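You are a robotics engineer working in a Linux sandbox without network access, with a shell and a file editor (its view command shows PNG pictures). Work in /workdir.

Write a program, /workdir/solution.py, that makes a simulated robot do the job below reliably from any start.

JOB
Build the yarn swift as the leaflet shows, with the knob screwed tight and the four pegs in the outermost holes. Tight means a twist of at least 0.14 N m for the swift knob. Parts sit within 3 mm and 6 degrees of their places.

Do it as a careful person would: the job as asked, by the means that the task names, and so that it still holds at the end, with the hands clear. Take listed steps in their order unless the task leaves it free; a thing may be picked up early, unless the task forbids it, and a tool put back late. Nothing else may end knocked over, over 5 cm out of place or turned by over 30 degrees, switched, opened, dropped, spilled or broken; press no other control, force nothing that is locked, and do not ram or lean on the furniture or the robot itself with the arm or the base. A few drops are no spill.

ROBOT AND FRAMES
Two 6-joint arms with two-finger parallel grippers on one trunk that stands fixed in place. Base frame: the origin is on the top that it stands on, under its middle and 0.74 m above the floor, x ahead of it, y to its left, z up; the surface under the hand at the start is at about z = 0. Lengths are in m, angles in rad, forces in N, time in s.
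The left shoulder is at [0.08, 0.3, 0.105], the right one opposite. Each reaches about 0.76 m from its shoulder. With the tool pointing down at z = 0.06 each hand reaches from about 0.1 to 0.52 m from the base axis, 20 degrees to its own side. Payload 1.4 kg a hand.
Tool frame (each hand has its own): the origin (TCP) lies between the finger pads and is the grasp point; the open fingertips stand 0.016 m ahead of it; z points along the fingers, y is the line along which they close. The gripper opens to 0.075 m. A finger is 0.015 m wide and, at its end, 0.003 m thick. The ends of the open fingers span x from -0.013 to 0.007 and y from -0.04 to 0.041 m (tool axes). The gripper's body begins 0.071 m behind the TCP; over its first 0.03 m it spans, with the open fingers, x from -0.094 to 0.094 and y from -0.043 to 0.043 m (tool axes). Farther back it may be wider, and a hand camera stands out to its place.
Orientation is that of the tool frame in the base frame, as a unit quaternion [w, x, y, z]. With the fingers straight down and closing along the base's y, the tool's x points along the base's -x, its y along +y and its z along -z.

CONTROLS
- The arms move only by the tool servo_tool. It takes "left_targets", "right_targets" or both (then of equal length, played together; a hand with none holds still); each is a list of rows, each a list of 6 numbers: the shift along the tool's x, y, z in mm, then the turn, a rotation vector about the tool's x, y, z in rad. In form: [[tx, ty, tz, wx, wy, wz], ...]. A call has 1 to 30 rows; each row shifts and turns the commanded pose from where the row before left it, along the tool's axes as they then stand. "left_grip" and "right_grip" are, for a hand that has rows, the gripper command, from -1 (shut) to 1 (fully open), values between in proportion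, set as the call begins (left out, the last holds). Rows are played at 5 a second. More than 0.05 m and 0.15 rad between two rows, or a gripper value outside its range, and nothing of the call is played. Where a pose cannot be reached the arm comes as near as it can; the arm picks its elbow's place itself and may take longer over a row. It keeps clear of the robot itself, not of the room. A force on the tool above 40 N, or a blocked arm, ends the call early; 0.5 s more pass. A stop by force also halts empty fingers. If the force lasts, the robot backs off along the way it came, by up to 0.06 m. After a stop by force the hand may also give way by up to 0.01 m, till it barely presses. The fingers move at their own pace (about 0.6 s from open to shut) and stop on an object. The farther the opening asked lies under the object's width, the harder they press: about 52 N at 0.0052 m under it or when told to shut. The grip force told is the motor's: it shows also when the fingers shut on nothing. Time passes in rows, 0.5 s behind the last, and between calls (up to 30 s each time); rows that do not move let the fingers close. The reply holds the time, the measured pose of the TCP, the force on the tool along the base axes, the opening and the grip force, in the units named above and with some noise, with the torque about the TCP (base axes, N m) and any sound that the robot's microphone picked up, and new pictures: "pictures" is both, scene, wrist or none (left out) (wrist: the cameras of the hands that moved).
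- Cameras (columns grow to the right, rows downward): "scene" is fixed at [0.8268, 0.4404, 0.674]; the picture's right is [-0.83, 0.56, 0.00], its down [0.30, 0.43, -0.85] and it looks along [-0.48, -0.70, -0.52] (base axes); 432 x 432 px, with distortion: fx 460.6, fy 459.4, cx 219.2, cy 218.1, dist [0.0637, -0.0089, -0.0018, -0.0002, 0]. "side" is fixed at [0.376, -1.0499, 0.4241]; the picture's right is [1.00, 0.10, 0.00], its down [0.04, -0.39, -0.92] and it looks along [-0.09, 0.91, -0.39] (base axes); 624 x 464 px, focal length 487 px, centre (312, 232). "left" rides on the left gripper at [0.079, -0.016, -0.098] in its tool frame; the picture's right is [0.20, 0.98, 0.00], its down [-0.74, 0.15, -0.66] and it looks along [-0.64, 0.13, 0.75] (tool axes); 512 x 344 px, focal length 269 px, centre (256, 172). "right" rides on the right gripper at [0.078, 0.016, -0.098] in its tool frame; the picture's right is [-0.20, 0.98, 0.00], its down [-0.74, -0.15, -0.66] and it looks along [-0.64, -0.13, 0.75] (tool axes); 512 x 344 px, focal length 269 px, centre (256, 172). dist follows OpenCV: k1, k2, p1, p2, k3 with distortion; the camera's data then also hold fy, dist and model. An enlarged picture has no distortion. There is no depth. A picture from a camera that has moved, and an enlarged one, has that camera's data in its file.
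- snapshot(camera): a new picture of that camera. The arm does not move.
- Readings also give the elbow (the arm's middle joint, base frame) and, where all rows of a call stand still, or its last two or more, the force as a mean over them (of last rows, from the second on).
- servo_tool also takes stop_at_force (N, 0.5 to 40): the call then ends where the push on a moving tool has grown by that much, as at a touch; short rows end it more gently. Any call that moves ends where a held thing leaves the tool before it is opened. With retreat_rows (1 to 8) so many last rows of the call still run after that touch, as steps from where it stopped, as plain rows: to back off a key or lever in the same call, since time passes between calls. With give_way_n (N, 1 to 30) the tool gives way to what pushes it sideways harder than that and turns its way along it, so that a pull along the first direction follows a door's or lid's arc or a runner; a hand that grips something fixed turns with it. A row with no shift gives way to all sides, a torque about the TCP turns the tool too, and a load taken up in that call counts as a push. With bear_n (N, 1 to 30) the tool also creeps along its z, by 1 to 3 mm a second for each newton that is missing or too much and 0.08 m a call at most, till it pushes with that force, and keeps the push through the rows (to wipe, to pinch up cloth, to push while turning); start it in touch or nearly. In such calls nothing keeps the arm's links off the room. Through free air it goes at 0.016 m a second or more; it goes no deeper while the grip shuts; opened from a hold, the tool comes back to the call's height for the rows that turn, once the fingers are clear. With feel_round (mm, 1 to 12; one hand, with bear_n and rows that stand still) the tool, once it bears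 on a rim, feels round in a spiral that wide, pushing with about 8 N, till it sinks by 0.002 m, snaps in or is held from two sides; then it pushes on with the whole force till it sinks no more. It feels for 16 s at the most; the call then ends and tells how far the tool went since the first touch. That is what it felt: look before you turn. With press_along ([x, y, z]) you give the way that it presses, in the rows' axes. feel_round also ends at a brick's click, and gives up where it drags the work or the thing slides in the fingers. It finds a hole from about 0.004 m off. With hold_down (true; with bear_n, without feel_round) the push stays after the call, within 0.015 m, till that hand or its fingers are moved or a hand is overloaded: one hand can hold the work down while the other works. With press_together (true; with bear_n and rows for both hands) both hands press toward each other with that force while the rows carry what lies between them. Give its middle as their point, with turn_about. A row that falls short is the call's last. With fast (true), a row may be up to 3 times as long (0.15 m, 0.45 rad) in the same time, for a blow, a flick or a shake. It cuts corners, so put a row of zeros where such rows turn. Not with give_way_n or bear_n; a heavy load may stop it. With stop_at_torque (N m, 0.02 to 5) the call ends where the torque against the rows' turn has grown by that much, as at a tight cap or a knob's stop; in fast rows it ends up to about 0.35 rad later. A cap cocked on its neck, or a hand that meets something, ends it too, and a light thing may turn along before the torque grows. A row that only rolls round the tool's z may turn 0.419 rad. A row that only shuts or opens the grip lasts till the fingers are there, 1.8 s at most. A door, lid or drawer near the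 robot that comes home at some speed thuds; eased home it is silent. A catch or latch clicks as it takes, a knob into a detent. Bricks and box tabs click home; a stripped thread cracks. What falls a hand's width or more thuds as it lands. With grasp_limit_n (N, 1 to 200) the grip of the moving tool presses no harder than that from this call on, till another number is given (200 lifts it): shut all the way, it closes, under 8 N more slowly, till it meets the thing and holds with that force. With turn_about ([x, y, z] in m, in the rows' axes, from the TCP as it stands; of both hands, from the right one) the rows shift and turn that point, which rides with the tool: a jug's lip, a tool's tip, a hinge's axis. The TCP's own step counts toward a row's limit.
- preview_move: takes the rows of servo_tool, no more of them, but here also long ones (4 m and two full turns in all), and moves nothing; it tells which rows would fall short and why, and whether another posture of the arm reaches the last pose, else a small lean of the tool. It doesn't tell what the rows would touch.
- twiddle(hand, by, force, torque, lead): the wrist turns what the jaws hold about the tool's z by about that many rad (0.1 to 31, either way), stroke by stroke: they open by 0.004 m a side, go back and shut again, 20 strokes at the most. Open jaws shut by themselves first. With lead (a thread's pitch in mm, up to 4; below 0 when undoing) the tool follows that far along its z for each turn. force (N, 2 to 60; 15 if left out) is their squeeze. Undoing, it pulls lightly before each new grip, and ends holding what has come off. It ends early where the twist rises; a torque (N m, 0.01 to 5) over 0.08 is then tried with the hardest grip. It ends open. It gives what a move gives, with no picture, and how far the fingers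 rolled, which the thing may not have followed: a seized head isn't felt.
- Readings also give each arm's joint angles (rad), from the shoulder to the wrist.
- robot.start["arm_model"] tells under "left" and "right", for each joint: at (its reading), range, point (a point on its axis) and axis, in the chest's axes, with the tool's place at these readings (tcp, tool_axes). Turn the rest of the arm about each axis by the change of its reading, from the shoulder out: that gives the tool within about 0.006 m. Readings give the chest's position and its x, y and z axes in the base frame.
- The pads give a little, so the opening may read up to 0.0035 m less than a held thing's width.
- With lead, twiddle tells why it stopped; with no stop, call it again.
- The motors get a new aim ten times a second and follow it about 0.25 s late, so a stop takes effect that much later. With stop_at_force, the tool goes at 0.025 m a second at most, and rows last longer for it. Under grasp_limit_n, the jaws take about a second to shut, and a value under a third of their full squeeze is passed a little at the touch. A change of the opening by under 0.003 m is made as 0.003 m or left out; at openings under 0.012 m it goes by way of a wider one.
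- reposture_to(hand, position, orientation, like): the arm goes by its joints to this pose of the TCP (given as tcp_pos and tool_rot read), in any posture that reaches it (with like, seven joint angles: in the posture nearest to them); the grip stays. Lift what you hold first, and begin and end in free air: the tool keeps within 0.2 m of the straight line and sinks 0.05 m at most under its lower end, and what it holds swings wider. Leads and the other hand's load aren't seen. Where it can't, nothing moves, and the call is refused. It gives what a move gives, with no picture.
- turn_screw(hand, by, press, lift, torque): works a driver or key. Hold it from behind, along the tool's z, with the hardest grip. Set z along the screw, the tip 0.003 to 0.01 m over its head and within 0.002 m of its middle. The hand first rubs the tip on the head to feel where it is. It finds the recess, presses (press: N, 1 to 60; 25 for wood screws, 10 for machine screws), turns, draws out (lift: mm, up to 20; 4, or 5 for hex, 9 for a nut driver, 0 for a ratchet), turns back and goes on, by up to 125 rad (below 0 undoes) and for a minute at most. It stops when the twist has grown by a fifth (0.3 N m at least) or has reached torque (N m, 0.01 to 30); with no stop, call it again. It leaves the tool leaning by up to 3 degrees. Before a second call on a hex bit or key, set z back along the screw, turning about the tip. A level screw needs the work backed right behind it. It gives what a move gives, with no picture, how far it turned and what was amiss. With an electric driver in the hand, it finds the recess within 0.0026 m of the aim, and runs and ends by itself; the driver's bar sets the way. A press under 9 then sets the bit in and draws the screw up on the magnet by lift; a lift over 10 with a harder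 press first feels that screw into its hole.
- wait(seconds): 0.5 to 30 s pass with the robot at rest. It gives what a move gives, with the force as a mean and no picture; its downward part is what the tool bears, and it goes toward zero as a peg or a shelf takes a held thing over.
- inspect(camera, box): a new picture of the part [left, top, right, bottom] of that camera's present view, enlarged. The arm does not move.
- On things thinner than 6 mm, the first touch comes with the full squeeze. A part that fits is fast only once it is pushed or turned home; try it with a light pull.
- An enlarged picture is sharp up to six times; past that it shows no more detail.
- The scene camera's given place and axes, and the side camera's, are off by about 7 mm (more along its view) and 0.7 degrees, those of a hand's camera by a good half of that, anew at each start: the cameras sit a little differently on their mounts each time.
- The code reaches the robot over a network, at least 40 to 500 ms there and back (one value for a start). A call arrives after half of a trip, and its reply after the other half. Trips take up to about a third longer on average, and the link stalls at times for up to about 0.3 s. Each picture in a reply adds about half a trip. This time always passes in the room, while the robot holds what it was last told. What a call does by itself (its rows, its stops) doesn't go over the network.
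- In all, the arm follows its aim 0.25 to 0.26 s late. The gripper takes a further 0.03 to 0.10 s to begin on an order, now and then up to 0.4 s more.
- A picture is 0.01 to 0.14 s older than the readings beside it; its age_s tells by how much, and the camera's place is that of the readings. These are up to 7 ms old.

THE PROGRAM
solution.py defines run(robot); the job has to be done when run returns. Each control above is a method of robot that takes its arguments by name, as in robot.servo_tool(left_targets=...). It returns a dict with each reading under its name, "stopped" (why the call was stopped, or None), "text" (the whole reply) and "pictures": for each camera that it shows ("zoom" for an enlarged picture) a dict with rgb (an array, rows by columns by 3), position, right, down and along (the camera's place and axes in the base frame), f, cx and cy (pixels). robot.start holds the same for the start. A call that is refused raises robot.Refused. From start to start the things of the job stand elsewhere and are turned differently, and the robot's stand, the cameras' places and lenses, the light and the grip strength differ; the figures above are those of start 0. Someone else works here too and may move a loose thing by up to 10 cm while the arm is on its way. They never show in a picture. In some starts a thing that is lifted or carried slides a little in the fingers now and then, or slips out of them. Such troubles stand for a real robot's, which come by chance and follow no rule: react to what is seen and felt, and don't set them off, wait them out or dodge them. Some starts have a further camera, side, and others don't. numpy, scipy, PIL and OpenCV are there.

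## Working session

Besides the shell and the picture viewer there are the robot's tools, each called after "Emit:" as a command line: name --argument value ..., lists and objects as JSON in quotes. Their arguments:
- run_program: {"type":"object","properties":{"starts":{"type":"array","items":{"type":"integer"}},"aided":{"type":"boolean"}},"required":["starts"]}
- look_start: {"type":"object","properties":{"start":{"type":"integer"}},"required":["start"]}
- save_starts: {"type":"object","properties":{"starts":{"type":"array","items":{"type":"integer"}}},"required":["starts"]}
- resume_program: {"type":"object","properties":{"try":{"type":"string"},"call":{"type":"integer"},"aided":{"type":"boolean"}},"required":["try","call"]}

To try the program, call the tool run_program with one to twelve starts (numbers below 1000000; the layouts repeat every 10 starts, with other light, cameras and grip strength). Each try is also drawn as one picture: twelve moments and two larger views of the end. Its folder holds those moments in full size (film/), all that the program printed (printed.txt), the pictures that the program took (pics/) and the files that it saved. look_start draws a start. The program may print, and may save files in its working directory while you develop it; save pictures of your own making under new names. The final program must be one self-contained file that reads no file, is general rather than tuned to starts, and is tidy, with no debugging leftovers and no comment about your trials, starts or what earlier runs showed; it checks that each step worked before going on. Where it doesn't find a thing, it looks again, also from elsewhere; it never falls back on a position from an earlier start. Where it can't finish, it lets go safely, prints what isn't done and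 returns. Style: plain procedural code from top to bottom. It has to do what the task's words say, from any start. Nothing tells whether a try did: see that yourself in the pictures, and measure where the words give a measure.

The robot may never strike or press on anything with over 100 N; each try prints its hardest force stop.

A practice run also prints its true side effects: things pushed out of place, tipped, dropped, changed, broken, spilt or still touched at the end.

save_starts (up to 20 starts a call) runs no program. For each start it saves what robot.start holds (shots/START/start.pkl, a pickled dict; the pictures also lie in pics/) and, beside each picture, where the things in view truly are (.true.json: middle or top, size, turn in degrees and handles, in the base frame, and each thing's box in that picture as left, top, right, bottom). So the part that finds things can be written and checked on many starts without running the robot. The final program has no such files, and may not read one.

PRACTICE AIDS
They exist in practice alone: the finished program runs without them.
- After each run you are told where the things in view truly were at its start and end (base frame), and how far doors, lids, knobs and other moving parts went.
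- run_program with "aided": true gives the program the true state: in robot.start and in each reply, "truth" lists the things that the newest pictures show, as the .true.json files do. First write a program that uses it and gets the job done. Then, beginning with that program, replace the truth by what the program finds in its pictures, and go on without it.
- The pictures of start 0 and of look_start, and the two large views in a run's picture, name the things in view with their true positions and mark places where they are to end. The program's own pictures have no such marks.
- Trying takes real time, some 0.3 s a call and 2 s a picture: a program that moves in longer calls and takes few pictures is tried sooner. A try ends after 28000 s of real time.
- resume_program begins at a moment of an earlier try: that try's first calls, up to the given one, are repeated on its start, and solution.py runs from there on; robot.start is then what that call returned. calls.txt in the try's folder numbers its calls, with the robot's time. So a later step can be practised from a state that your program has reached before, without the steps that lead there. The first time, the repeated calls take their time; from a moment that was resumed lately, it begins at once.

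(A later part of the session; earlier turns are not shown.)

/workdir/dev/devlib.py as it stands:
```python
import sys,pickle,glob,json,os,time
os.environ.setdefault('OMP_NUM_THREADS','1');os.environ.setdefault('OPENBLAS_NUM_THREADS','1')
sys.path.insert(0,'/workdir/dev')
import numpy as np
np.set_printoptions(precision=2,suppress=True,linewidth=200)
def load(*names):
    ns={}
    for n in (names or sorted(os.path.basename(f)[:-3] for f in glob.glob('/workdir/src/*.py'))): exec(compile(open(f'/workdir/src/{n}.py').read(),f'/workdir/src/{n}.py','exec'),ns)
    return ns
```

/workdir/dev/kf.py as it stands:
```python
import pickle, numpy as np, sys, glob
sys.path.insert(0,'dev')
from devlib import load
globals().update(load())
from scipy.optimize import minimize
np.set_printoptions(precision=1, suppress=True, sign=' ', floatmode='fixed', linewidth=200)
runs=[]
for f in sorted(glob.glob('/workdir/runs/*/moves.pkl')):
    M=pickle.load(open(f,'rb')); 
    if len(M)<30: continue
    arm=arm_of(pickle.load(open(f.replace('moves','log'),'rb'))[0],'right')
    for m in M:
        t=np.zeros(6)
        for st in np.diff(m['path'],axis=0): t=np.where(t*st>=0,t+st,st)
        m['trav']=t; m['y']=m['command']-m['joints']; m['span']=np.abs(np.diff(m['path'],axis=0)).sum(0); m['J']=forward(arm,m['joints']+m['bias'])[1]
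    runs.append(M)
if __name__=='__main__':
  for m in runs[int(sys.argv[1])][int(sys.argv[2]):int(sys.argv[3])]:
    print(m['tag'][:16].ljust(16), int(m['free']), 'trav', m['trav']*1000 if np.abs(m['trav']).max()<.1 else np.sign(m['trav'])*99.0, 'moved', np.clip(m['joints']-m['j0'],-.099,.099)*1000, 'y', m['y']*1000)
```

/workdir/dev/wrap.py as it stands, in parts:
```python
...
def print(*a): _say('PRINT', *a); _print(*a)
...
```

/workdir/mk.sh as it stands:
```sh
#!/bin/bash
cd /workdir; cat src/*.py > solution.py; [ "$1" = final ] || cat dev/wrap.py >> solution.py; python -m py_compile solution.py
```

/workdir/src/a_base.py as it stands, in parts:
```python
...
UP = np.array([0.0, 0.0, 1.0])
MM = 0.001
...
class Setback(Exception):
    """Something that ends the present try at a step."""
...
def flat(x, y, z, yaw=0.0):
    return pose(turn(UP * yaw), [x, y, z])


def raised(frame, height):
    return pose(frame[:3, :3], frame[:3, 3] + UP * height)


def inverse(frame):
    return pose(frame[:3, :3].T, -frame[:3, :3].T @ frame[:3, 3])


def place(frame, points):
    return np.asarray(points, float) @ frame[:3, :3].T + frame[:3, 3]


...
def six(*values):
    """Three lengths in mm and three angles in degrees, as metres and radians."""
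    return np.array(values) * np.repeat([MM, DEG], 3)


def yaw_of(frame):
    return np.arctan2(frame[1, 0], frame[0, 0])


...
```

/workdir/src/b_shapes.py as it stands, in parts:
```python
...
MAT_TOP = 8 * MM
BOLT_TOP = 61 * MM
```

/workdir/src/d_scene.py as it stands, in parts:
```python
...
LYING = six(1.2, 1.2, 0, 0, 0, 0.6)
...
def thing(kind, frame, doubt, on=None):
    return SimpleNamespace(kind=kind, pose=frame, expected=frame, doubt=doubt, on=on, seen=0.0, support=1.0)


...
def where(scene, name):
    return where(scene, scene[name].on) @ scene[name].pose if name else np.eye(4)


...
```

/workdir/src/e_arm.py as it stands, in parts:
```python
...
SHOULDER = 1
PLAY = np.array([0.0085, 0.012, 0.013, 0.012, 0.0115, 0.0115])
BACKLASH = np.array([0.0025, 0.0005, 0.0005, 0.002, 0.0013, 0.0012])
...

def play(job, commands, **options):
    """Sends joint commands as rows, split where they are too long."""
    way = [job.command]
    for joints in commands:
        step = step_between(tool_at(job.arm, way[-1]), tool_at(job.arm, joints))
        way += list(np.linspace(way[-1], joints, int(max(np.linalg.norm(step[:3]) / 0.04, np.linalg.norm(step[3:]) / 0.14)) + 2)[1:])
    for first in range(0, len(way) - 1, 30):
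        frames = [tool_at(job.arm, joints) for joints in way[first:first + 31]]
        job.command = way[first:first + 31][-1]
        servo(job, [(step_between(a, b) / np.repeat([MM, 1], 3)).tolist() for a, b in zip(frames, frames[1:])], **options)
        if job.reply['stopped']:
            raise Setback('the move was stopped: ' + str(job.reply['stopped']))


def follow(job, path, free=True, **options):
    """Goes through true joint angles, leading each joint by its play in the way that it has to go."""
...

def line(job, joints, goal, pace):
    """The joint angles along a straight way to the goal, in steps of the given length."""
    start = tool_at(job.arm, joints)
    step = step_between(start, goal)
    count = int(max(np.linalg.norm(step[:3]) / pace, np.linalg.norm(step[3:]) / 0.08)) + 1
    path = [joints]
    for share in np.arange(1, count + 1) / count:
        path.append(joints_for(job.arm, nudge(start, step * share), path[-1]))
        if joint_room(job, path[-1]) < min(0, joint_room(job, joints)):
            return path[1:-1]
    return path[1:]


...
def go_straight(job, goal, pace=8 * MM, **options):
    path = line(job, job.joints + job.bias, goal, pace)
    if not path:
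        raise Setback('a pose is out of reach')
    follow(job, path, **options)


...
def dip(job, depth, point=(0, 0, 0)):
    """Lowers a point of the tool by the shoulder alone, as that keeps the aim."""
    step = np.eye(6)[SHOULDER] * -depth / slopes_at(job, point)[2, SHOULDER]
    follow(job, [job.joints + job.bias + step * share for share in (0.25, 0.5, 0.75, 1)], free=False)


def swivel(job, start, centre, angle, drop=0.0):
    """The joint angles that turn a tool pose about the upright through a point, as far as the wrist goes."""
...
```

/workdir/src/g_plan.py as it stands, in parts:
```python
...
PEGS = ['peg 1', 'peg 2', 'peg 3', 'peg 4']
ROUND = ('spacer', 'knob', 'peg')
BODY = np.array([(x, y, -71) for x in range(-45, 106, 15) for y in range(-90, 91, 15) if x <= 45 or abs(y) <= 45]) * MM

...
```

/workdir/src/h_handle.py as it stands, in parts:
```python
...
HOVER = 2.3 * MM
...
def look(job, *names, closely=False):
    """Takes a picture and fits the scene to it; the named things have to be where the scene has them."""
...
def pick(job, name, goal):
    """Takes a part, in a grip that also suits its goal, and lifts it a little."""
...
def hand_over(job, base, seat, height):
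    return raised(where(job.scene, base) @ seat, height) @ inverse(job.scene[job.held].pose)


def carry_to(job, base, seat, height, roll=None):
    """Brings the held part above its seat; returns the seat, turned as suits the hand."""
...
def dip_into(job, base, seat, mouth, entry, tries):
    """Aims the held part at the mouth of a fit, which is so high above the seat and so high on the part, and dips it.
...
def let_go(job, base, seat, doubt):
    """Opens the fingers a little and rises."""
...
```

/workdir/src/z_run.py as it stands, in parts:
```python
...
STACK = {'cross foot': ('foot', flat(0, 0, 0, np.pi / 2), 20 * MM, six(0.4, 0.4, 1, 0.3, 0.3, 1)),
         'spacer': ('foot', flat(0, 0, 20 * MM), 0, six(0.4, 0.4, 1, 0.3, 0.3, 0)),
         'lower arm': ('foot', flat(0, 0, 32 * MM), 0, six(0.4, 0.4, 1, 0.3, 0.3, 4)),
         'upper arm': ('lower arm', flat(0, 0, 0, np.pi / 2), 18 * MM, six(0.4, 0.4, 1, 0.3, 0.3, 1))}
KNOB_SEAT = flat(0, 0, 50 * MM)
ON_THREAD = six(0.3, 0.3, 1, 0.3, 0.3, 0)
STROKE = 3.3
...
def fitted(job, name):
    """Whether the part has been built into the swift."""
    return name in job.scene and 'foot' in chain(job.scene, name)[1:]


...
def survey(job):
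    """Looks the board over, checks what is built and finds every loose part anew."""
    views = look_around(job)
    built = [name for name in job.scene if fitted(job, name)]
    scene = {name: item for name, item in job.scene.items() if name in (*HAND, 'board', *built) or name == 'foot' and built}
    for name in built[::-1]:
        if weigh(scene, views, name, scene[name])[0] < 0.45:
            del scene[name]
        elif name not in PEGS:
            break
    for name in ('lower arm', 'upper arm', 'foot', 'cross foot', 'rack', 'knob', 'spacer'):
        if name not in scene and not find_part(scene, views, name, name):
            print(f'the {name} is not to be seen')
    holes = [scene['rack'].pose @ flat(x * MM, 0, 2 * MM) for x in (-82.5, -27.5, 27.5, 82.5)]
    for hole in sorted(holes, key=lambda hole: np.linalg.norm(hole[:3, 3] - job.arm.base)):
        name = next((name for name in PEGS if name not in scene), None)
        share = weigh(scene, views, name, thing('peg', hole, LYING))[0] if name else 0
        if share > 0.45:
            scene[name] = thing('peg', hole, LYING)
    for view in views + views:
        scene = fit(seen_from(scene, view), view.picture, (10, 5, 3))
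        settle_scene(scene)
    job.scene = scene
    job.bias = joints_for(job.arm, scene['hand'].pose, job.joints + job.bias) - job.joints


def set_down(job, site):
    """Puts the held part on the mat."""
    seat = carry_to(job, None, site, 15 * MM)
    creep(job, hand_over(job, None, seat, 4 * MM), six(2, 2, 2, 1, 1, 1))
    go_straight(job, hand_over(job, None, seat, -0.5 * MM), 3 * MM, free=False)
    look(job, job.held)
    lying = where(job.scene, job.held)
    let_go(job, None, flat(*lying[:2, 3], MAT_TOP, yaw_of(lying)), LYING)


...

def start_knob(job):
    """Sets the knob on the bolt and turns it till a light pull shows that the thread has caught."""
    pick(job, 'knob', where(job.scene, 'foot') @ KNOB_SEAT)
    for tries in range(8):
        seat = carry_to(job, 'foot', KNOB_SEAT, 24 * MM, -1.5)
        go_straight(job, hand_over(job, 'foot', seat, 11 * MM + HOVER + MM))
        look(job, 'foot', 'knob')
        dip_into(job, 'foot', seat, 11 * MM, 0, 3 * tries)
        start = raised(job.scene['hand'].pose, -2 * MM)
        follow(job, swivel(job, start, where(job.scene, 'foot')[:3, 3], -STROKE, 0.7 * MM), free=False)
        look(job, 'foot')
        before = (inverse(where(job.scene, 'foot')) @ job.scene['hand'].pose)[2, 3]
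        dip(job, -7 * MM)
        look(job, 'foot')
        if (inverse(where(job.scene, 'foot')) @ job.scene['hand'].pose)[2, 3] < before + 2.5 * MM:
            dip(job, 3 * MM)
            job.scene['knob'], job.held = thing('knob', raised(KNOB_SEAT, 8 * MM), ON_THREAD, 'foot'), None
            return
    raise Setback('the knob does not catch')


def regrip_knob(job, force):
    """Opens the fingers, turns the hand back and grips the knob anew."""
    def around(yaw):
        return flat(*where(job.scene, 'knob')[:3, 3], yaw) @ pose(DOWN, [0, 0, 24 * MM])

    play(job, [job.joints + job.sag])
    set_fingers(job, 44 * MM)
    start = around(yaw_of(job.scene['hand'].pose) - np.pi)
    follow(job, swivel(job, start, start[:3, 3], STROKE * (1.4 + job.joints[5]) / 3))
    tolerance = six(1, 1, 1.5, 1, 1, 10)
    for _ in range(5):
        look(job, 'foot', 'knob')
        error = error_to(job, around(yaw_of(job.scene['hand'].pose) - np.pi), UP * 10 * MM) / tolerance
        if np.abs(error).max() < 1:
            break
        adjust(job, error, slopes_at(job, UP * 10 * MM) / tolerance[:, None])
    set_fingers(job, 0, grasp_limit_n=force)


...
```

```bash
cd /workdir/dev && cat > kf3.py <<'E'
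from kf import *
def f(v): return ' '.join('     .' if abs(x)<0.05 else '%6.1f'%x for x in v)
for M in runs[1:2]:
  k=0
  for m,n in zip(M,M[1:]):
    if m['tag'].startswith('adjust') or n['tag'].startswith('adjust'):
        print(m['tag'][:8].ljust(8), 'want', f(np.clip(m['path'][-1]-m['path'][0],-.099,.099)*1000), '| got', f(np.clip(n['j0']-m['j0'],-.099,.099)*1000), '| y', f((m['command']-n['j0'])*1000), '| creep', f((n['j0']-m['joints'])*1000)); k+=1
        if k>34: break
E
python kf3.py
```

```text
go_strai want    2.0   29.2   56.0  -82.2   -1.6   -3.9 | got   11.2   27.3   52.9  -79.1      .      . | y    1.7   11.3   14.9  -17.6  -13.5  -10.8 | creep      .      .      .      .      .      .
adjust<c want   -7.6    5.2      .      .      .      . | got   -2.6    4.4    6.5   -8.2   -1.9   -1.1 | y  -12.3   11.3    8.4   -9.5  -11.6   -9.7 | creep      .      .    1.5   -0.2      .   -1.1
go_strai want   -4.2   14.9   84.0  -88.3    6.2   -2.4 | got   -3.1   18.1   84.7  -97.8    1.4   -5.8 | y   -9.5    7.7    8.1   -2.0   15.5  -11.3 | creep   -0.3      .    2.6   -7.9    0.6   -0.3
adjust<d want   -5.6      .      .    7.5      .      . | got   -0.5    1.9    0.1    9.7      .   -0.3 | y  -13.5    5.7    8.0   14.0   15.5  -10.9 | creep      .    0.7      .    1.6      .      .
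adjust<d want      .      .      .      .      .  -10.8 | got   -3.6    2.4   -1.0    1.2      .  -11.6 | y   -9.9    3.3    9.0   12.8   15.5  -13.9 | creep      .    1.7   -1.0    1.2      .   -1.7
adjust<d want      .      .      .   -3.9      .   12.4 | got   -2.5   -0.1    1.6  -10.5    0.7   11.9 | y   -7.4    3.5    7.3   -4.0   14.8    9.7 | creep   -1.5    1.6      .   -0.1      .    4.9
adjust<d want      .   -7.9    4.0      .      .    4.7 | got      .  -15.3      .   -0.6    1.0    3.3 | y   -7.4  -13.7   14.0   -3.4   13.8   13.9 | creep      .      .      .      .      .      .
adjust<d want      .   12.5      .    5.2      .    4.3 | got      .   13.7    0.5    6.5    1.1   12.6 | y   -7.4    7.8   13.4   14.9   12.7    4.1 | creep      .    2.0   -0.1    1.5      .      .
adjust<d want    4.7      .      .      .      .  -14.1 | got    3.8    4.6    1.2    3.0   -1.3  -13.5 | y    9.1    3.2   12.3   11.9   14.0  -13.7 | creep    1.4      .    1.1      .      .   -1.2
adjust<d want      .      .   -5.8      .      .    4.2 | got    2.0    0.4   -7.6    2.4    0.6    6.4 | y    7.1    2.7  -14.1    9.5   13.4    9.5 | creep      .    0.4   -0.7    0.4      .    0.5
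adjust<d want      .      .      .   -2.8      .   -4.3 | got      .      .   -0.5   -7.2      .   -2.5 | y    7.1    2.7  -13.6   -6.2   13.5  -16.0 | creep      .      .   -0.5      .      .      .
adjust<d want      .   -7.0    7.5      .      .   -3.6 | got    4.9  -14.3    9.5   -4.0    0.2    0.4 | y    2.2  -13.5    8.7   -2.3   13.2  -18.2 | creep      .   -2.0    1.0   -1.0      .      .
adjust<d want   -4.7    4.5      .      .      .      . | got   -3.1    9.3    1.4      .      .   -5.6 | y  -11.4    4.7    7.4   -2.3   13.2  -12.6 | creep   -0.4      .    0.1      .      .   -0.4
go_strai want  -13.5   26.7   21.9  -39.6   -5.7  -13.0 | got  -15.1   30.5   25.1  -51.2   -4.9  -17.6 | y   -8.0    5.8   11.5   -7.6  -10.1  -11.2 | creep   -5.5   -0.8    3.4   -5.0   -3.2   -8.1
adjust<d want      .      .      .    7.8      .    6.2 | got      .    1.4    1.7    7.8   -1.6    2.9 | y   -8.0    4.4    9.8   13.0   -8.5   11.5 | creep      .    0.1      .    3.1   -1.3      .
go_strai want    3.3   25.4   47.3  -74.0   -1.5   -1.3 | got    0.5   23.2   48.5  -69.6   -1.0      . | y    9.3   12.9   16.5  -22.3  -10.9  -12.3 | creep      .      .      .      .      .      .
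adjust<c want    3.1      .      .   -5.1      .      . | got    1.2    1.2    0.9   -8.9   -1.2   -0.1 | y    8.8   11.7   15.6  -16.8   -9.8  -12.2 | creep    1.2    0.4      .      .      .      .
go_strai want   10.9   13.5   23.1  -17.7    1.2   15.4 | got    7.2   15.7   21.5  -19.6      .   13.1 | y   11.3    3.0   13.2   -3.9    4.7   12.4 | creep    0.9    2.6      .      .      .    4.6
adjust<d want      .      .    5.9      .      .    3.7 | got    2.4    0.3    4.3   -1.3    0.9    5.0 | y    8.9    2.7   14.2   -2.6    3.9   12.8 | creep      .      .    1.5      .      .      .
go_strai want  -10.1   11.5   71.1  -69.1    1.4  -12.7 | got  -11.7   11.0   72.9  -77.5    0.7  -16.0 | y   -9.4    8.6    8.2   -0.2   13.4  -13.6 | creep      .      .    0.5   -5.9    0.7      .
adjust<d want      .      .    4.1      .      .      . | got   -1.6   -1.5    5.1   -1.1      .   -2.3 | y   -7.8   10.1    8.2    0.9   13.4  -11.3 | creep      .   -0.3    0.7   -0.4      .      .
go_strai want   -1.7   27.7   57.4  -82.7   -3.4    3.6 | got   -5.8   16.4   37.2  -88.1  -23.7    3.9 | y   -7.5   21.2   31.7  -12.3    8.6   11.2 | creep      .      .      .      .      .      .
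adjust<c want      .   10.6   19.6    6.8   15.9   -3.8 | got      .      .    3.3   -7.5   -1.6   -9.1 | y   -7.5   27.3   39.9   27.1   30.2  -10.3 | creep      .      .      .      .      .      .
adjust<c want      .   10.6   16.2   14.4   17.6    5.2 | got      .   20.4   34.1   25.7   28.3    9.2 | y   -7.5   13.3   15.5    7.3   12.5    7.5 | creep      .      .      .      .      .      .
adjust<c want    4.5   -9.6  -17.6  -11.8   -6.1      . | got    1.7  -13.2  -14.4   -9.7   -2.2    1.7 | y   11.7  -10.8  -14.1  -15.2  -12.9    5.8 | creep      .      .      .      .      .      .
adjust<c want      .      .      .   -5.2   -6.7   -4.3 | got    5.1   -1.0   -3.1   -7.9   -8.3  -10.9 | y    6.6   -9.8  -11.0  -11.7   -8.1   -8.9 | creep    0.5   -1.0   -0.3   -1.4   -1.7   -5.1
go_strai want   26.5   21.1   36.4  -48.3    8.8   27.6 | got   22.7   35.3   40.7  -53.3   12.8   24.0 | y   13.0    9.6   11.5  -12.8   11.8   15.1 | creep    5.3    0.9    2.3   -7.3    4.4    8.1
adjust<d want    8.6  -13.1      .      .      .      . | got    8.9  -18.6   -1.6      .    2.5    4.4 | y   14.4   -7.5   13.1  -12.8    9.2   10.7 | creep    0.1   -0.4      .      .      .    0.1
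```

```bash
cd /workdir/dev && cat > kf2.py <<'E'
from kf import *
def ok(m,n): return m['free'] and np.allclose(m['command'],n['c0']) and not n['tag'].startswith('go_straight<pick') and np.abs(m['y']).max()<0.027
def simulate(M, q, settled=True):
    qs, qp, q0, rho = q; R=0.002
    x=np.c_[np.zeros(6),PLAY*0.9]; P=np.tile(np.diag([0.01**2,0.003**2]),(6,1,1)); out=[]
    for m,n in zip(M,M[1:]):
        d=min(np.linalg.norm(m['span'][:4]),1.5)
        P=P+np.diag([qs**2*d+q0**2,qp**2*d+q0**2])
        if not ok(m,n): continue
        y=m['command']-n['j0'] if settled else m['y']; ys=m['command']-n['j0']
        way=np.sign(m['trav'])*(np.abs(m['trav'])>rho)
        for j in range(6):
            if abs(m['trav'][j])>0.003: out.append((j,ys[j]-x[j,0]-np.sign(m['trav'][j])*x[j,1],m['tag'].split('<')[0]=='adjust', np.sign(m['trav'][j])))
            if way[j]:
                H=np.array([1,way[j]]); 
                K=P[j]@H/(H@P[j]@H+R**2); x[j]+=K*(y[j]-H@x[j]); P[j]-=np.outer(K,H@P[j])
    return np.array(out), x
def sides(M, q):
    """each direction's lag on its own, with a share carried over to the other"""
    a,b,rho=q; lag=np.array([-PLAY*.9,PLAY*.9]); out=[]
    for m,n in zip(M,M[1:]):
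        if not ok(m,n): continue
        ys=m['command']-n['j0']
        for j in range(6):
            w=int(m['trav'][j]>0)
            if abs(m['trav'][j])>0.003: out.append((j,ys[j]-lag[w,j],m['tag'].split('<')[0]=='adjust', 2*w-1))
            if abs(m['trav'][j])>rho:
                s=ys[j]-lag[w,j]; lag[w,j]+=a*s; lag[1-w,j]+=b*s
    return np.array(out), lag
def old(M):
    sag=np.zeros(6); play=PLAY.copy(); out=[]
    for m,n in zip(M,M[1:]):
        if not m['free']: continue
        way=np.sign(m['trav'])*(np.abs(m['trav'])>0.01); ys=m['command']-n['j0']
        for j in range(6):
            if abs(m['trav'][j])>0.003 and ok(m,n): out.append((j,ys[j]-sag[j]-np.sign(m['trav'][j])*play[j],m['tag'].split('<')[0]=='adjust',np.sign(m['trav'][j])))
        slack=m['y']-sag
        s=slack-np.where(way,way*play,np.clip(slack,-1.2*play,1.2*play)); sag=sag+.5*s; play=np.clip(play+.1*way*s*(np.abs(m['trav'])<.15),.5*PLAY,2*PLAY)
    return np.array(out), None
def rep(name,f):
    o=np.vstack([f(M)[0] for M in runs]); a=o[o[:,2]==1]
    print(name.ljust(10),'all',np.array([np.mean(np.abs(o[o[:,0]==j,1])) for j in range(6)])*1000,'adjust',np.array([np.mean(np.abs(a[a[:,0]==j,1])) for j in range(6)])*1000,'along way',np.array([np.mean((a[:,1]*a[:,3])[a[:,0]==j]) for j in range(6)])*1000, len(o), len(a))
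def score(f):
    o=np.vstack([f(M)[0] for M in runs]); return np.mean(np.abs(o[:,1])*(1+2*o[:,2]))*1e3
if __name__=='__main__':
    rep('old',old); print(score(old))
    r=minimize(lambda v:score(lambda M:simulate(M,np.r_[np.exp(v),0.003])),np.log([.002,.001,.0005]),method='Nelder-Mead',options=dict(maxfev=60))
    q=np.r_[np.exp(r.x),0.003]; print(q*1000,r.fun); rep('kf',lambda M:simulate(M,q))
    for a in (.2,.35,.5,.7):
        print(a,[round(score(lambda M:sides(M,(a,b*a,.003))),2) for b in (-.5,0,.3,.6,1)])
    rep('sides',lambda M:sides(M,(.35,.1,.003)))
E
python kf2.py
```

```text
old        all [ 2.8  4.9  4.3  5.7  4.1  2.9] adjust [ 2.2  5.0  4.0  3.3  6.2  2.8] along way [ 0.9 -4.2 -1.7 -2.4 -3.6  0.3] 608 78
5.236311541271939
[ 0.5  0.1  0.1  3.0] 4.646665330406382
kf         all [ 2.7  4.6  4.0  4.5  4.1  2.9] adjust [ 1.7  3.7  2.9  3.6  2.0  2.6] along way [ 0.8 -1.9  0.3  2.3  1.6  0.5] 608 78
0.2 [np.float64(4.64), np.float64(4.54), np.float64(4.51), np.float64(4.52), np.float64(4.65)]
0.35 [np.float64(4.67), np.float64(4.59), np.float64(4.56), np.float64(4.55), np.float64(4.76)]
0.5 [np.float64(4.76), np.float64(4.72), np.float64(4.71), np.float64(4.68), np.float64(4.92)]
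0.7 [np.float64(4.99), np.float64(4.95), np.float64(5.0), np.float64(5.0), np.float64(5.19)]
sides      all [ 2.5  4.5  4.0  4.5  3.8  2.9] adjust [ 1.8  3.6  3.0  3.2  2.2  2.6] along way [ 1.1 -2.0  0.3  2.5  1.3  0.5] 608 78
```

```bash
cd /workdir && python - <<'E'
p='src/e_arm.py'; s=open(p).read()
old=s[s.index("    play(job, commands, **options)\n    if free:"):s.index("def line(")]
new='''    play(job, commands + commands[-1:] * 4 * free, **options)
    if free:
        slack, way = job.command - job.joints - job.sag, np.sign(travelled) * (np.abs(travelled) > 0.003)
        surprise = slack - np.where(way, way * job.play, np.clip(slack, -1.2 * job.play, 1.2 * job.play))
        job.sag = job.sag + 0.25 * surprise
        job.play = np.clip(job.play + 0.1 * way * surprise * (np.abs(travelled) < 0.15), 0.5 * PLAY, 2 * PLAY)


'''
s=s.replace(old,new).replace("PLAY = np.array([0.0085, 0.012, 0.013, 0.012, 0.0115, 0.0115])","PLAY = np.array([0.009, 0.011, 0.012, 0.010, 0.0105, 0.011])")
open(p,'w').write(s)
p='src/g_plan.py'; s=open(p).read()
s=s.replace("BODY = np.array([(x, y, -71) for x in range(-45, 106, 15) for y in range(-90, 91, 15) if x <= 45 or abs(y) <= 45]) * MM",
"BODY = np.array([(x, y, -71) for x in np.linspace(-96, 96, 17) for y in range(-88, 89, 11) if min(abs(x), abs(y)) <= 48]) * MM")
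open(p,'w').write(s)

p='src/z_run.py'; s=open(p).read()
old=s[s.index('def start_knob('):s.index('def regrip_knob(')]
new='''def comes_along(job):
    """Whether the swift rises with the hand in a light pull; it is set down again."""
    lying = job.scene['foot']
    job.scene['foot'] = foot = thing('foot', inverse(job.scene['hand'].pose) @ lying.pose, six(3, 3, 3, 2, 2, 2), 'hand')
    dip(job, -7 * MM)
    look(job)
    shift = place(job.scene['foot'].pose, UP * BOLT_TOP) - place(foot.pose, UP * BOLT_TOP)
    if np.linalg.norm(shift) > 3 * MM or min(job.scene[arm].support for arm in ARMS) < 0.4:
        job.scene['foot'] = lying
        return False
    dip(job, 5 * MM)
    look(job)
    job.scene['foot'] = thing('foot', on_mat(where(job.scene, 'foot')), LYING)
    return True


def start_knob(job):
    """Sets the knob on the bolt and turns it till the thread has caught."""
    pick(job, 'knob', where(job.scene, 'foot') @ KNOB_SEAT)
    for tries in range(8):
        seat = carry_to(job, 'foot', KNOB_SEAT, 24 * MM, -1.5)
        go_straight(job, hand_over(job, 'foot', seat, 11 * MM + HOVER + MM))
        look(job, 'foot', 'knob')
        dip_into(job, 'foot', seat, 11 * MM, 0, 3 * tries)
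        start = raised(job.scene['hand'].pose, -2 * MM)
        follow(job, swivel(job, start, where(job.scene, 'foot')[:3, 3], -STROKE, 0.7 * MM), free=False)
        look(job, 'foot')
        if comes_along(job):
            job.scene['knob'], job.held = thing('knob', raised(KNOB_SEAT, 8 * MM), ON_THREAD, 'foot'), None
            return
    raise Setback('the knob does not catch')


'''
s=s.replace(old,new)
s=s.replace('''    lying = where(job.scene, job.held)
    let_go(job, None, flat(*lying[:2, 3], MAT_TOP, yaw_of(lying)), LYING)''','''    let_go(job, None, on_mat(where(job.scene, job.held)), LYING)''')
s=s.replace('''def set_down(''','''def on_mat(frame):
    return flat(*frame[:2, 3], MAT_TOP, yaw_of(frame))


def set_down(''')
s=s.replace("KNOB_SEAT =","ARMS = ('lower arm', 'upper arm')\nKNOB_SEAT =")
s=s.replace("built = [name for name in job.scene if fitted(job, name)]","built = [name for name in (*STACK, 'knob', *PEGS) if fitted(job, name)]")
open(p,'w').write(s)
p='src/g_plan.py'; s=open(p).read()
s=s.replace("on_mat","margin"); open(p,'w').write(s)
E
./mk.sh
```

```text
(no output)
```

Emit:
run_program --starts '[0,2]' --aided true

```text
start 0: the program ran to its end; ended at 1251 s after 579 calls; force stops 0; side effects: sw peg is still touched; sw arm high is still touched; sw peg is still touched; picture: runs/028_start0/film.png
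truly, at the start (base frame, m): swift foot middle [0.233, -0.35, 0.038], turned 90.0 degrees; cross foot middle [0.258, -0.59, 0.018], turned -180.0 degrees; nylon spacer middle [0.178, -0.515, 0.014], turned -90.0 degrees; swift arm middle [0.363, -0.335, 0.017], turned 90.0 degrees; swift arm middle [0.426, -0.335, 0.017], turned 90.0 degrees; yarn peg middle [0.388, -0.075, 0.056], turned -90.0 degrees; yarn peg middle [0.333, -0.075, 0.056], turned -90.0 degrees; yarn peg middle [0.278, -0.075, 0.056], turned -90.0 degrees; yarn peg middle [0.223, -0.075, 0.056], turned -90.0 degrees; swift knob middle [0.208, -0.175, 0.02], turned -90.0 degrees; swift parts board middle [0.288, -0.35, 0.013], turned 90.0 degrees
truly, at the end (base frame, m): swift foot middle [0.23, -0.327, 0.038], turned 122.0 degrees; cross foot middle [0.23, -0.327, 0.018], turned -148.0 degrees; nylon spacer middle [0.23, -0.327, 0.034], turned -48.0 degrees; swift arm middle [0.23, -0.327, 0.049], turned 123.0 degrees; swift arm middle [0.23, -0.327, 0.05], turned 33.0 degrees; yarn peg middle [0.388, -0.075, 0.056], turned -90.0 degrees; yarn peg middle [0.333, -0.075, 0.056], turned -90.0 degrees; yarn peg middle [0.076, -0.436, 0.123], turned 150.0 degrees; yarn peg middle [0.073, -0.42, 0.089], turned 137.0 degrees; swift knob middle [0.23, -0.327, 0.071], turned -44.0 degrees; yarn swift leaflet middle [-0.141, -0.308, 0.133], turned 95.0 degrees; swift parts board middle [0.288, -0.35, 0.013], turned 90.0 degrees; napkin tray middle [0.073, -0.775, 0.02], turned 90.0 degrees; red napkin middle [0.155, -0.774, 0.022], its own corners [[0.244, -0.859, 0.019], [0.245, -0.694, 0.004], [0.076, -0.693, 0.031], [0.08, -0.859, 0.039]], 42% lying open; blue napkin middle [-0.01, -0.777,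 0.021], its own corners [[0.064, -0.859, 0.004], [0.067, -0.695, 0.042], [-0.095, -0.691, 0.029], [-0.075, -0.859, 0.004]], 40% lying open
the move was stopped: stopped in row 1 (right hand): the held thing left the tool; the commanded pose is now the measured one
the foot is not where it was
the foot is not where it was
the foot is not where it was
the peg 2 is not where it was
the upper arm is not where it was
KeyError: 'still holding'

start 2: the program ran to its end; ended at 664 s after 331 calls; force stops 0; side effects: none; picture: runs/028_start2/film.png
truly, at the start (base frame, m): swift foot middle [0.233, -0.3, 0.038], turned 90.0 degrees; cross foot middle [0.258, -0.54, 0.018], turned -180.0 degrees; nylon spacer middle [0.178, -0.465, 0.014], turned -90.0 degrees; swift arm middle [0.363, -0.285, 0.017], turned 90.0 degrees; swift arm middle [0.426, -0.285, 0.017], turned 90.0 degrees; yarn peg middle [0.388, -0.025, 0.056], turned -90.0 degrees; yarn peg middle [0.333, -0.025, 0.056], turned -90.0 degrees; yarn peg middle [0.278, -0.025, 0.056], turned -90.0 degrees; yarn peg middle [0.223, -0.025, 0.056], turned -90.0 degrees; swift knob middle [0.208, -0.125, 0.02], turned -90.0 degrees; swift parts board middle [0.288, -0.3, 0.013], turned 90.0 degrees; crate sign middle [0.179, 0.09, -0.203], turned 90.0 degrees; cross wall middle [0.211, -0.07, -0.217], turned 90.0 degrees
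truly, at the end (base frame, m): swift foot middle [0.243, -0.298, 0.038], turned 44.0 degrees; cross foot middle [0.242, -0.298, 0.018], turned 134.0 degrees; nylon spacer middle [0.242, -0.298, 0.034], turned -31.0 degrees; swift arm middle [0.242, -0.297, 0.049], turned 46.0 degrees; swift arm middle [0.242, -0.297, 0.049], turned 135.0 degrees; yarn peg middle [0.388, -0.025, 0.056], turned -90.0 degrees; yarn peg middle [0.333, -0.025, 0.056], turned -90.0 degrees; yarn peg middle [0.278, -0.024, 0.056], turned -90.0 degrees; yarn peg middle [0.223, -0.024, 0.056], turned -90.0 degrees; swift knob middle [0.243, -0.298, 0.077], turned -22.0 degrees; swift parts board middle [0.288, -0.299, 0.013], turned 90.0 degrees; red napkin middle [0.155, -0.724, 0.022], its own corners [[0.244, -0.809, 0.019], [0.245, -0.644, 0.004], [0.076, -0.643, 0.031], [0.08, -0.809, 0.039]], 42% lying open; yarn swift leaflet middle [-0.143, -0.288, 0.133], turned 98.0 degrees; napkin tray middle [0.073, -0.725, 0.02], turned 90.0 degrees; blue napkin middle [-0.01, -0.727, 0.021], its own corners [[0.064, -0.809, 0.004], [0.067, -0.645, 0.042], [-0.095, -0.641, 0.029], [-0.075, -0.809, 0.004]], 40% lying open; mast knob middle [0.168, -0.43, -0.244], turned -90.0 degrees
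the foot is not where it was
the foot is not where it was
the foot is not where it was
the move was stopped: stopped in row 3 (right hand): the arm was blocked (hand on something outside); the commanded pose is now the measured one
the lower arm is not to be seen
the upper arm is not to be seen
the cross foot is not to be seen
the knob is not to be seen
the spacer is not to be seen
the foot is not where it was
the lower arm is not to be seen
the upper arm is not to be seen
the foot is not to be seen
the cross foot is not to be seen
the knob is not to be seen
the spacer is not to be seen
KeyError: 'foot'
```

```bash
cd /workdir && cat > lg.sh <<'E'
#!/bin/bash
grep -v "^ *File\|^    [a-z~^ ]*[~^]\|^    [a-z]" runs/$1/log.txt | sed -E "s/<thread_on//; s/<build//; s/<set_peg//; s/<screw_knob//; s/<start_knob//; s/<push_in//; s/ +/ /g; s/\[ /[/g; s/'//g; s/([0-9])\. /\1 /g; s/([0-9])\.\]/\1]/g; s/ F\[/ F[/; s/(\.[0-9])[0-9]+/\1/g" | cut -c1-${2:-170}
E
./lg.sh 028_start0 160 | grep -n "PRINT\|SURVEY" ; ./lg.sh 028_start0 160 | sed -n '/start_knob\|knob/,$p' | grep -v "weigh" | awk '/\[knob\]/{f=1} f' | head -120
```

```text
1:SURVEY c 17
29:PRINT the move was stopped: stopped in row 1 (right hand): the held thing left the tool; the commanded pose is now the measured one
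30:SURVEY c 68
141:PRINT the foot is not where it was
142:SURVEY c 371
150:PRINT the foot is not where it was
151:SURVEY c 394
159:PRINT the foot is not where it was
160:SURVEY c 418
227:PRINT the peg 2 is not where it was
228:SURVEY c 559
241:PRINT the upper arm is not where it was
250:PRINT KeyError: still holding
#76 c227 pick [knob] w30.6 F[1 0 -3] g[1.9 0.1 -0.4 -0.3 -0.7 -0.0] {cross foot: (33, 0.4)}
#77 c229 carry_to [knob] w30.6 F[2 2 1] [-0.9 -1.1 27.7 -1.1 -0.8 0.0] {foot: (11, 0.1), cross foot: (17, 0.3)}
#78 c231 start_knob [knob] w30.6 F[-0 -2 2] try0 {lower arm: (18, 0.4), foot: (11, 0.1), cross foot: (18, 0.3)}
#79 c233 dip_into [knob] w30.6 F[-0 -2 1] [-1.3 -0.5 12.6 0.5 -0.4 0.2] try0 {lower arm: (13, 0.3), foot: (11, 0.1), cross foot: (18, 0.4)}
#80 c235 dip_into [knob] w30.6 F[3 -1 2] [-0.3 -0.4 13.9 -0.2 -0.0 -0.1 ] try0 {foot: (11, 0.1), cross foot: (18, 0.4)}
#81 c237 dip_into [knob] w30.4 F[-2 -1 4] [0.5 -0.7 8.9 1.4 -0.4 -0.1] try0 {lower arm: (18, 0.5), foot: (11, 0.1), cross foot: (19, 0.4)}
#82 c240 start_knob [knob] w30.4 F[4 2 2] try0 {foot: (18, 0.4), cross foot: (18, 0.4)}
#83 c242 comes_along [knob] w30.4 F[2 -0 -3] {foot: (18, 0.4), cross foot: (19, 0.4), knob: (86, 0.5)}
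#84 c244 comes_along [knob] w30.4 F[-3 1 5] {foot: (18, 0.4), cross foot: (19, 0.4)}
#85 c249 regrip_knob [None] w44.5 F[3 -1 2] {foot: (36, 0.5)}
#86 c257 regrip_knob [None] w44.2 F[3 -2 2] {foot: (37, 0.5)}
#87 c265 regrip_knob [None] w44.3 F[3 -1 1] {foot: (36, 0.5)}
#88 c267 regrip_knob [None] w44.3 F[-1 -0 1] {foot: (37, 0.5)}
#89 c269 regrip_knob [None] w44.3 F[2 -1 1] {foot: (20, 0.5)}
#90 c277 regrip_knob [None] w43.9 F[3 -2 2] {foot: (37, 0.5)}
#91 c285 regrip_knob [None] w43.9 F[3 -0 1] {foot: (37, 0.5)}
#92 c293 regrip_knob [None] w43.9 F[3 -1 0] {foot: (37, 0.5)}
#93 c295 regrip_knob [None] w43.9 F[-1 -1 0] {foot: (36, 0.5)}
#94 c303 regrip_knob [None] w44.1 F[3 0 2] {foot: (37, 0.5)}
#95 c305 regrip_knob [None] w44.1 F[1 -1 1] {foot: (37, 0.5)}
#96 c307 regrip_knob [None] w44.1 F[0 -1 1] {foot: (20, 0.5)}
#97 c315 regrip_knob [None] w44.3 F[3 -1 2] {foot: (38, 0.5)}
#98 c323 regrip_knob [None] w44.3 F[1 -1 1] {foot: (38, 0.5)}
#99 c325 regrip_knob [None] w44.3 F[2 -1 1] {foot: (38, 0.5)}
#100 c327 regrip_knob [None] w44.3 F[3 -1 2] {foot: (35, 0.5)}
#101 c335 regrip_knob [None] w43.9 F[2 -0 1] {foot: (38, 0.5)}
#102 c337 regrip_knob [None] w43.9 F[3 -0 1] {foot: (35, 0.5)}
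#103 c345 regrip_knob [None] w43.9 F[4 -1 2] {foot: (36, 0.5)}
 STOP servo_tool stopped in row 30 (right hand): the torque grew by the amount asked; the commanded pose is now the measured one
#104 c352 regrip_knob [None] w44.5 F[3 -1 1] {lower arm: (94, 0.0), foot: (30, 0.0)}
PRINT the foot is not where it was
SURVEY c 371
#105 c376 regrip_knob [None] w45.0 F[2 -0 0] {upper arm: (31, 0.5), foot: (52, 0.0)}
PRINT the foot is not where it was
SURVEY c 394
#106 c399 regrip_knob [None] w45.0 F[3 -1 1] {upper arm: (31, 0.3), foot: (44, 0.0)}
PRINT the foot is not where it was
SURVEY c 418
#107 c423 regrip_knob [None] w45.6 F[2 -1 1] {upper arm: (31, 0.3), foot: (37, 0.4)}
#108 c425 regrip_knob [None] w45.6 F[-4 1 -2] {upper arm: (31, 0.3), foot: (42, 0.5)}
#109 c427 regrip_knob [None] w45.6 F[-1 -1 -2] {foot: (42, 0.5)}
#110 c429 regrip_knob [None] w45.6 F[-3 1 -2] {upper arm: (31, 0.4), foot: (42, 0.5)}
 STOP servo_tool stopped in row 7 (right hand): the torque grew by the amount asked; the commanded pose is now the measured one
#111 c436 regrip_knob [None] w43.9 F[3 -0 2] {foot: (20, 0.4)}
#112 c438 regrip_knob [None] w43.9 F[-0 1 2] {foot: (20, 0.4), cross foot: (11, 0.5)}
 torque 0.1 13.4
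 torque 0.1 12.1
 torque 0.1 11.4
 torque 0.1 12.5
 torque 0.1 13.1
 torque 0.2 12.6
 torque 0.2 13.1
 torque 0.2 11.5
 torque 0.2 12.7
 torque 0.3 11.5
 torque 0.3 11.2
 torque 0.4 11.9
 torque -0.0 2.1
 torque -0.0 0.3
#113 c455 screw_knob [None] w43.9 F[0 0 -3] {foot: (32, 0.5)}
#114 c458 pick [None] w37.1 F[1 0 2] g[-15.4 7.6 -36.5 -0.0 1.0 -0.7] 
#115 c463 pick [None] w37.1 F[-1 1 2] g[-9.1 1.8 -25.6 -0.2 -0.1 -0.1] {peg 1: (63, 0.4)}
#116 c466 pick [None] w15.1 F[-2 -0 3] g[0.8 0.2 0.4 0.1 -0.0 -0.2] {peg 1: (57, 0.3), peg 3: (68, 0.5)}
#117 c468 pick [peg 1] w15.1 F[-0 1 -2] g[9.3 0.8 -3.8 0.3 -11.9 -0.3] 
#118 c471 carry_to [peg 1] w15.1 F[2 -1 2] [-3.7 -13.1 32.0 0.3 -0.9 -0.3] {lower arm: (12, 0.5), foot: (22, 0.0), cross foot: (84, 0.2), knob: (76, 0.0)}
#119 c473 push_in [peg 1] w15.1 F[-2 -0 2] [0.8 -4.2 20.9 0.5 -0.6 0.4] {upper arm: (107, 0.6), foot: (22, 0.0), cross foot: (97, 0.2), knob: (71, 0.0)}
#120 c475 dip_into [peg 1] w15.1 F[0 -1 2] [-2.0 -5.4 19.6 0.4 -0.3 -1.5] try0 {foot: (25, 0.0), cross foot: (97, 0.2), knob: (73, 0.0)}
#121 c477 dip_into [peg 1] w15.1 F[-1 -1 0] [-0.2 -1 17.2 -0.2 -0.4 -0.2 ] try0 {upper arm: (93, 0.5), foot: (24, 0.0), cross foot: (95, 0.2), knob: (69, 0.0)}
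#122 c479 dip_into [peg 1] w15.1 F[0 -0 0] [-0.3 0.4 8.7 4.4 -0 0.2 ] try0 {foot: (24, 0.0), cross foot: (94, 0.2), knob: (64, 0.0), spacer: (12, 0.0)}
#123 c481 lower [peg 1] w15.1 F[-2 -0 2] [-0.2 -0.5 9.6 0.1 -0.2 -0.2] {foot: (25, 0.0), cross foot: (100, 0.2), knob: (67, 0.0), spacer: (10, 0.0)}
#124 c483 lower [peg 1] w15.1 F[-3 -0 2] [1.6 -1.2 5.7 -0.5 0.4 0.4] {upper arm: (97, 0.5), foot: (25, 0.0), cross foot: (97, 0.2), knob: (64, 0.0)}
#125 c485 lower [peg 1] w15.1 F[2 -1 1] [2.1 -1.2 5.1 0.8 0.1 0.6 ] {upper arm: (95, 0.5), foot: (25, 0.0), cross foot: (96, 0.0), knob: (63, 0.0), spacer: (10,
#126 c487 lower [peg 1] w15.1 F[3 -2 1] [1.8 -1.0 5.4 0.7 -0.2 0.0] {foot: (25, 0.0), cross foot: (96, 0.1), knob: (63, 0.0)}
#127 c489 lower [peg 1] w15.1 F[2 -2 3] [2.1 -1.1 5.4 0.3 -0.2 0.2] {upper arm: (94, 0.5), foot: (25, 0.0), cross foot: (96, 0.2), knob: (63, 0.0)}
#128 c491 lower [peg 1] w15.1 F[2 -2 3] [2.3 -1.3 5.2 -0.2 -0.3 0.2 ] {upper arm: (94, 0.5), foot: (25, 0.0), cross foot: (96, 0.1), knob: (64, 0.0)}
#129 c493 lower [peg 1] w15.1 F[4 -2 2] [2.6 -1.3 5.2 -0.0 -0.6 0.0] {upper arm: (94, 0.5), foot: (25, 0.0), cross foot: (96, 0.3), knob: (64, 0.0), spacer: (11
#130 c495 lower [peg 1] w15.1 F[1 0 1] [3.1 -1.3 5.0 -0.0 -0.8 -0.1] {upper arm: (97, 0.5), foot: (25, 0.0), cross foot: (101, 0.1), knob: (65, 0.0), spacer: (1
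#131 c497 lower [peg 1] w15.1 F[-2 -0 0] [2.4 -1.2 5.3 -0.3 -0.6 0.6] {upper arm: (94, 0.5), foot: (25, 0.0), cross foot: (96, 0.1), knob: (63, 0.0), spacer: (1
#132 c499 lower [peg 1] w15.1 F[-2 -0 2] [1.9 -1.1 5.5 0.2 -0.4 -1.0] {upper arm: (103, 0.5), foot: (25, 0.0), cross foot: (97, 0.1), knob: (67, 0.0), spacer: (
#133 c501 lower [peg 1] w15.1 F[4 -1 2] [1.7 -1.2 5.6 -0.0 -0.3 -0.4] {upper arm: (103, 0.5), foot: (25, 0.0), cross foot: (101, 0.1), knob: (65, 0.0), spacer: 
#134 c503 lower [peg 1] w15.1 F[3 -2 1] [2.1 -1.2 5.4 -0.0 -0.5 -0.2] {upper arm: (91, 0.5), foot: (25, 0.0), cross foot: (96, 0.2), knob: (64, 0.0), spacer: (1
#135 c505 lower [peg 1] w15.1 F[0 -2 2] [1.9 -1.2 5.5 -0.2 -0.6 0.0] {upper arm: (91, 0.6), foot: (25, 0.0), cross foot: (101, 0.2), knob: (64, 0.0), spacer: (1
#136 c507 lower [peg 1] w15.1 F[-2 1 1] [2.3 -1.2 5.1 -0.1 -0.1 0.2] {upper arm: (94, 0.5), foot: (25, 0.0), cross foot: (96, 0.2), knob: (64, 0.0), spacer: (11
#137 c509 lower [peg 1] w15.1 F[4 -2 1] [2.0 -1.2 5.4 -0.2 -0.3 0.2] {upper arm: (91, 0.5), foot: (25, 0.0), cross foot: (96, 0.2), knob: (64, 0.0), spacer: (11
#138 c511 lower [peg 1] w15.1 F[3 0 2] [1.9 -1.3 5.5 -0.1 -0.5 0.2] {upper arm: (91, 0.6), foot: (25, 0.0), cross foot: (101, 0.1), knob: (64, 0.0), spacer: (11
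#139 c513 lower [peg 1] w15.1 F[1 -0 1] [2.2 -1.2 5.4 0.2 -0.6 -0.6] {upper arm: (105, 0.5), foot: (25, 0.0), cross foot: (101, 0.1), knob: (66, 0.0), spacer: (
#140 c515 lower [peg 1] w15.1 F[-1 0 2] [1.9 -1.2 5.4 -0.4 -0.3 0.7] {foot: (25, 0.0), cross foot: (96, 0.1), knob: (63, 0.0), spacer: (12, 0.0)}
#141 c517 lower [peg 1] w15.1 F[2 -1 0] [2 -1.2 5.5 -0.0 -0.4 -0.2] {upper arm: (91, 0.5), foot: (25, 0.0), cross foot: (96, 0.2), knob: (64, 0.0), spacer: (11,
#142 c519 lower [peg 1] w15.1 F[4 -2 2] [1.5 -1.2 5.8 0.0 -0.5 -0.4] {upper arm: (101, 0.5), foot: (25, 0.0), cross foot: (101, 0.2), knob: (64, 0.0), spacer: (
#143 c521 lower [peg 1] w15.1 F[-0 -0 2] [1.4 -1.1 5.7 -0.6 -0.1 1.0] {foot: (24, 0.0), cross foot: (95, 0.1), knob: (63, 0.0), spacer: (12, 0.0)}
#144 c523 lower [peg 1] w15.1 F[2 -1 1] [2.1 -0.8 5.0 0.7 -0.1 -0.2 ] {foot: (25, 0.0), cross foot: (96, 0.1), knob: (64, 0.0)}
#145 c525 lower [peg 1] w15.1 F[2 -3 2] [1.0 -1.1 5.7 0.3 -0.4 -0.5] {board: (77, 0.5), upper arm: (101, 0.5), foot: (25, 0.0), cross foot: (96, 0.1), knob: (64
#146 c527 lower [peg 1] w15.1 F[-2 -0 5] [3.4 -1.2 3.5 -0.6 0.0 1.0] {upper arm: (100, 0.5), foot: (25, 0.0), cross foot: (91, 0.1), knob: (62, 0.0), spacer: (1
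#147 c529 lower [peg 1] w15.1 F[6 -0 -2] [2.5 -0.6 4.4 1 -0.4 0.0] {upper arm: (94, 0.5), foot: (25, 0.0), cross foot: (96, 0.2), knob: (63, 0.0), spacer: (10, 
#148 c531 lower [peg 1] w15.1 F[2 -2 3] [1.3 -0.8 5.1 0.3 -0.5 -0.1] {upper arm: (86, 0.5), foot: (25, 0.0), cross foot: (100, 0.1), knob: (63, 0.0), spacer: (1
#149 c533 lower [peg 1] w15.1 F[-3 -1 5] [3.5 -1.0 3.1 -0.2 -0.1 0.7 ] {upper arm: (99, 0.5), foot: (25, 0.0), cross foot: (97, 0.0), knob: (63, 0.0), spacer: (
#150 c536 let_go [None] w29.1 F[-0 2 -3] {upper arm: (81, 0.0), foot: (24, 0.0), cross foot: (97, 0.0), knob: (73, 0.0), peg 1: (34, 0.2)}
#151 c540 pick [None] w37.1 F[0 -1 8] g[-28.2 21.2 -51.4 -1.9 -4.1 0.4] {board: (269, 0.0), rack: (12, 0.1), peg 2: (63, 0.1), peg 3: (38, 0.1), peg 4: (12, 0.3
PRINT the peg 2 is not where it was
SURVEY c 559
#152 c563 pick [None] w37.8 F[0 0 2] g[2.9 6.3 -47.7 -1.1 -1.1 -0.2] {cross foot: (28, 0.5), peg 1: (57, 0.5)}
#153 c567 pick [None] w37.8 F[-3 -3 -1] g[-8.4 0.0 -28.2 -0.5 0.0 -0.0] {cross foot: (31, 0.5), rack: (12, 0.1), peg 1: (62, 0.4)}
#154 c574 pick [None] w15.1 F[-0 2 -0] g[-1.5 -0.0 0.4 -0.4 -0.6 0.2] {cross foot: (35, 0.5), peg 1: (58, 0.3)}
#155 c576 pick [peg 1] w15.1 F[0 1 -3] g[-0.4 0.0 0.7 -0.3 -1.0 0.2] {cross foot: (32, 0.5), peg 1: (55, 0.5)}
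#156 c579 carry_to [peg 1] w15.1 F[0 -1 2] [9.3 11.1 35.4 1.6 -1.3 -0.5] {upper arm: (38, 0.1), peg 1: (55, 0.3)}
PRINT the upper arm is not where it was
Traceback (most recent call last):
<run_path>.Setback: the upper arm is not where it was

During handling of the above exception, another exception occurred:

Traceback (most recent call last):
KeyError: still holding

PRINT KeyError: still holding
```

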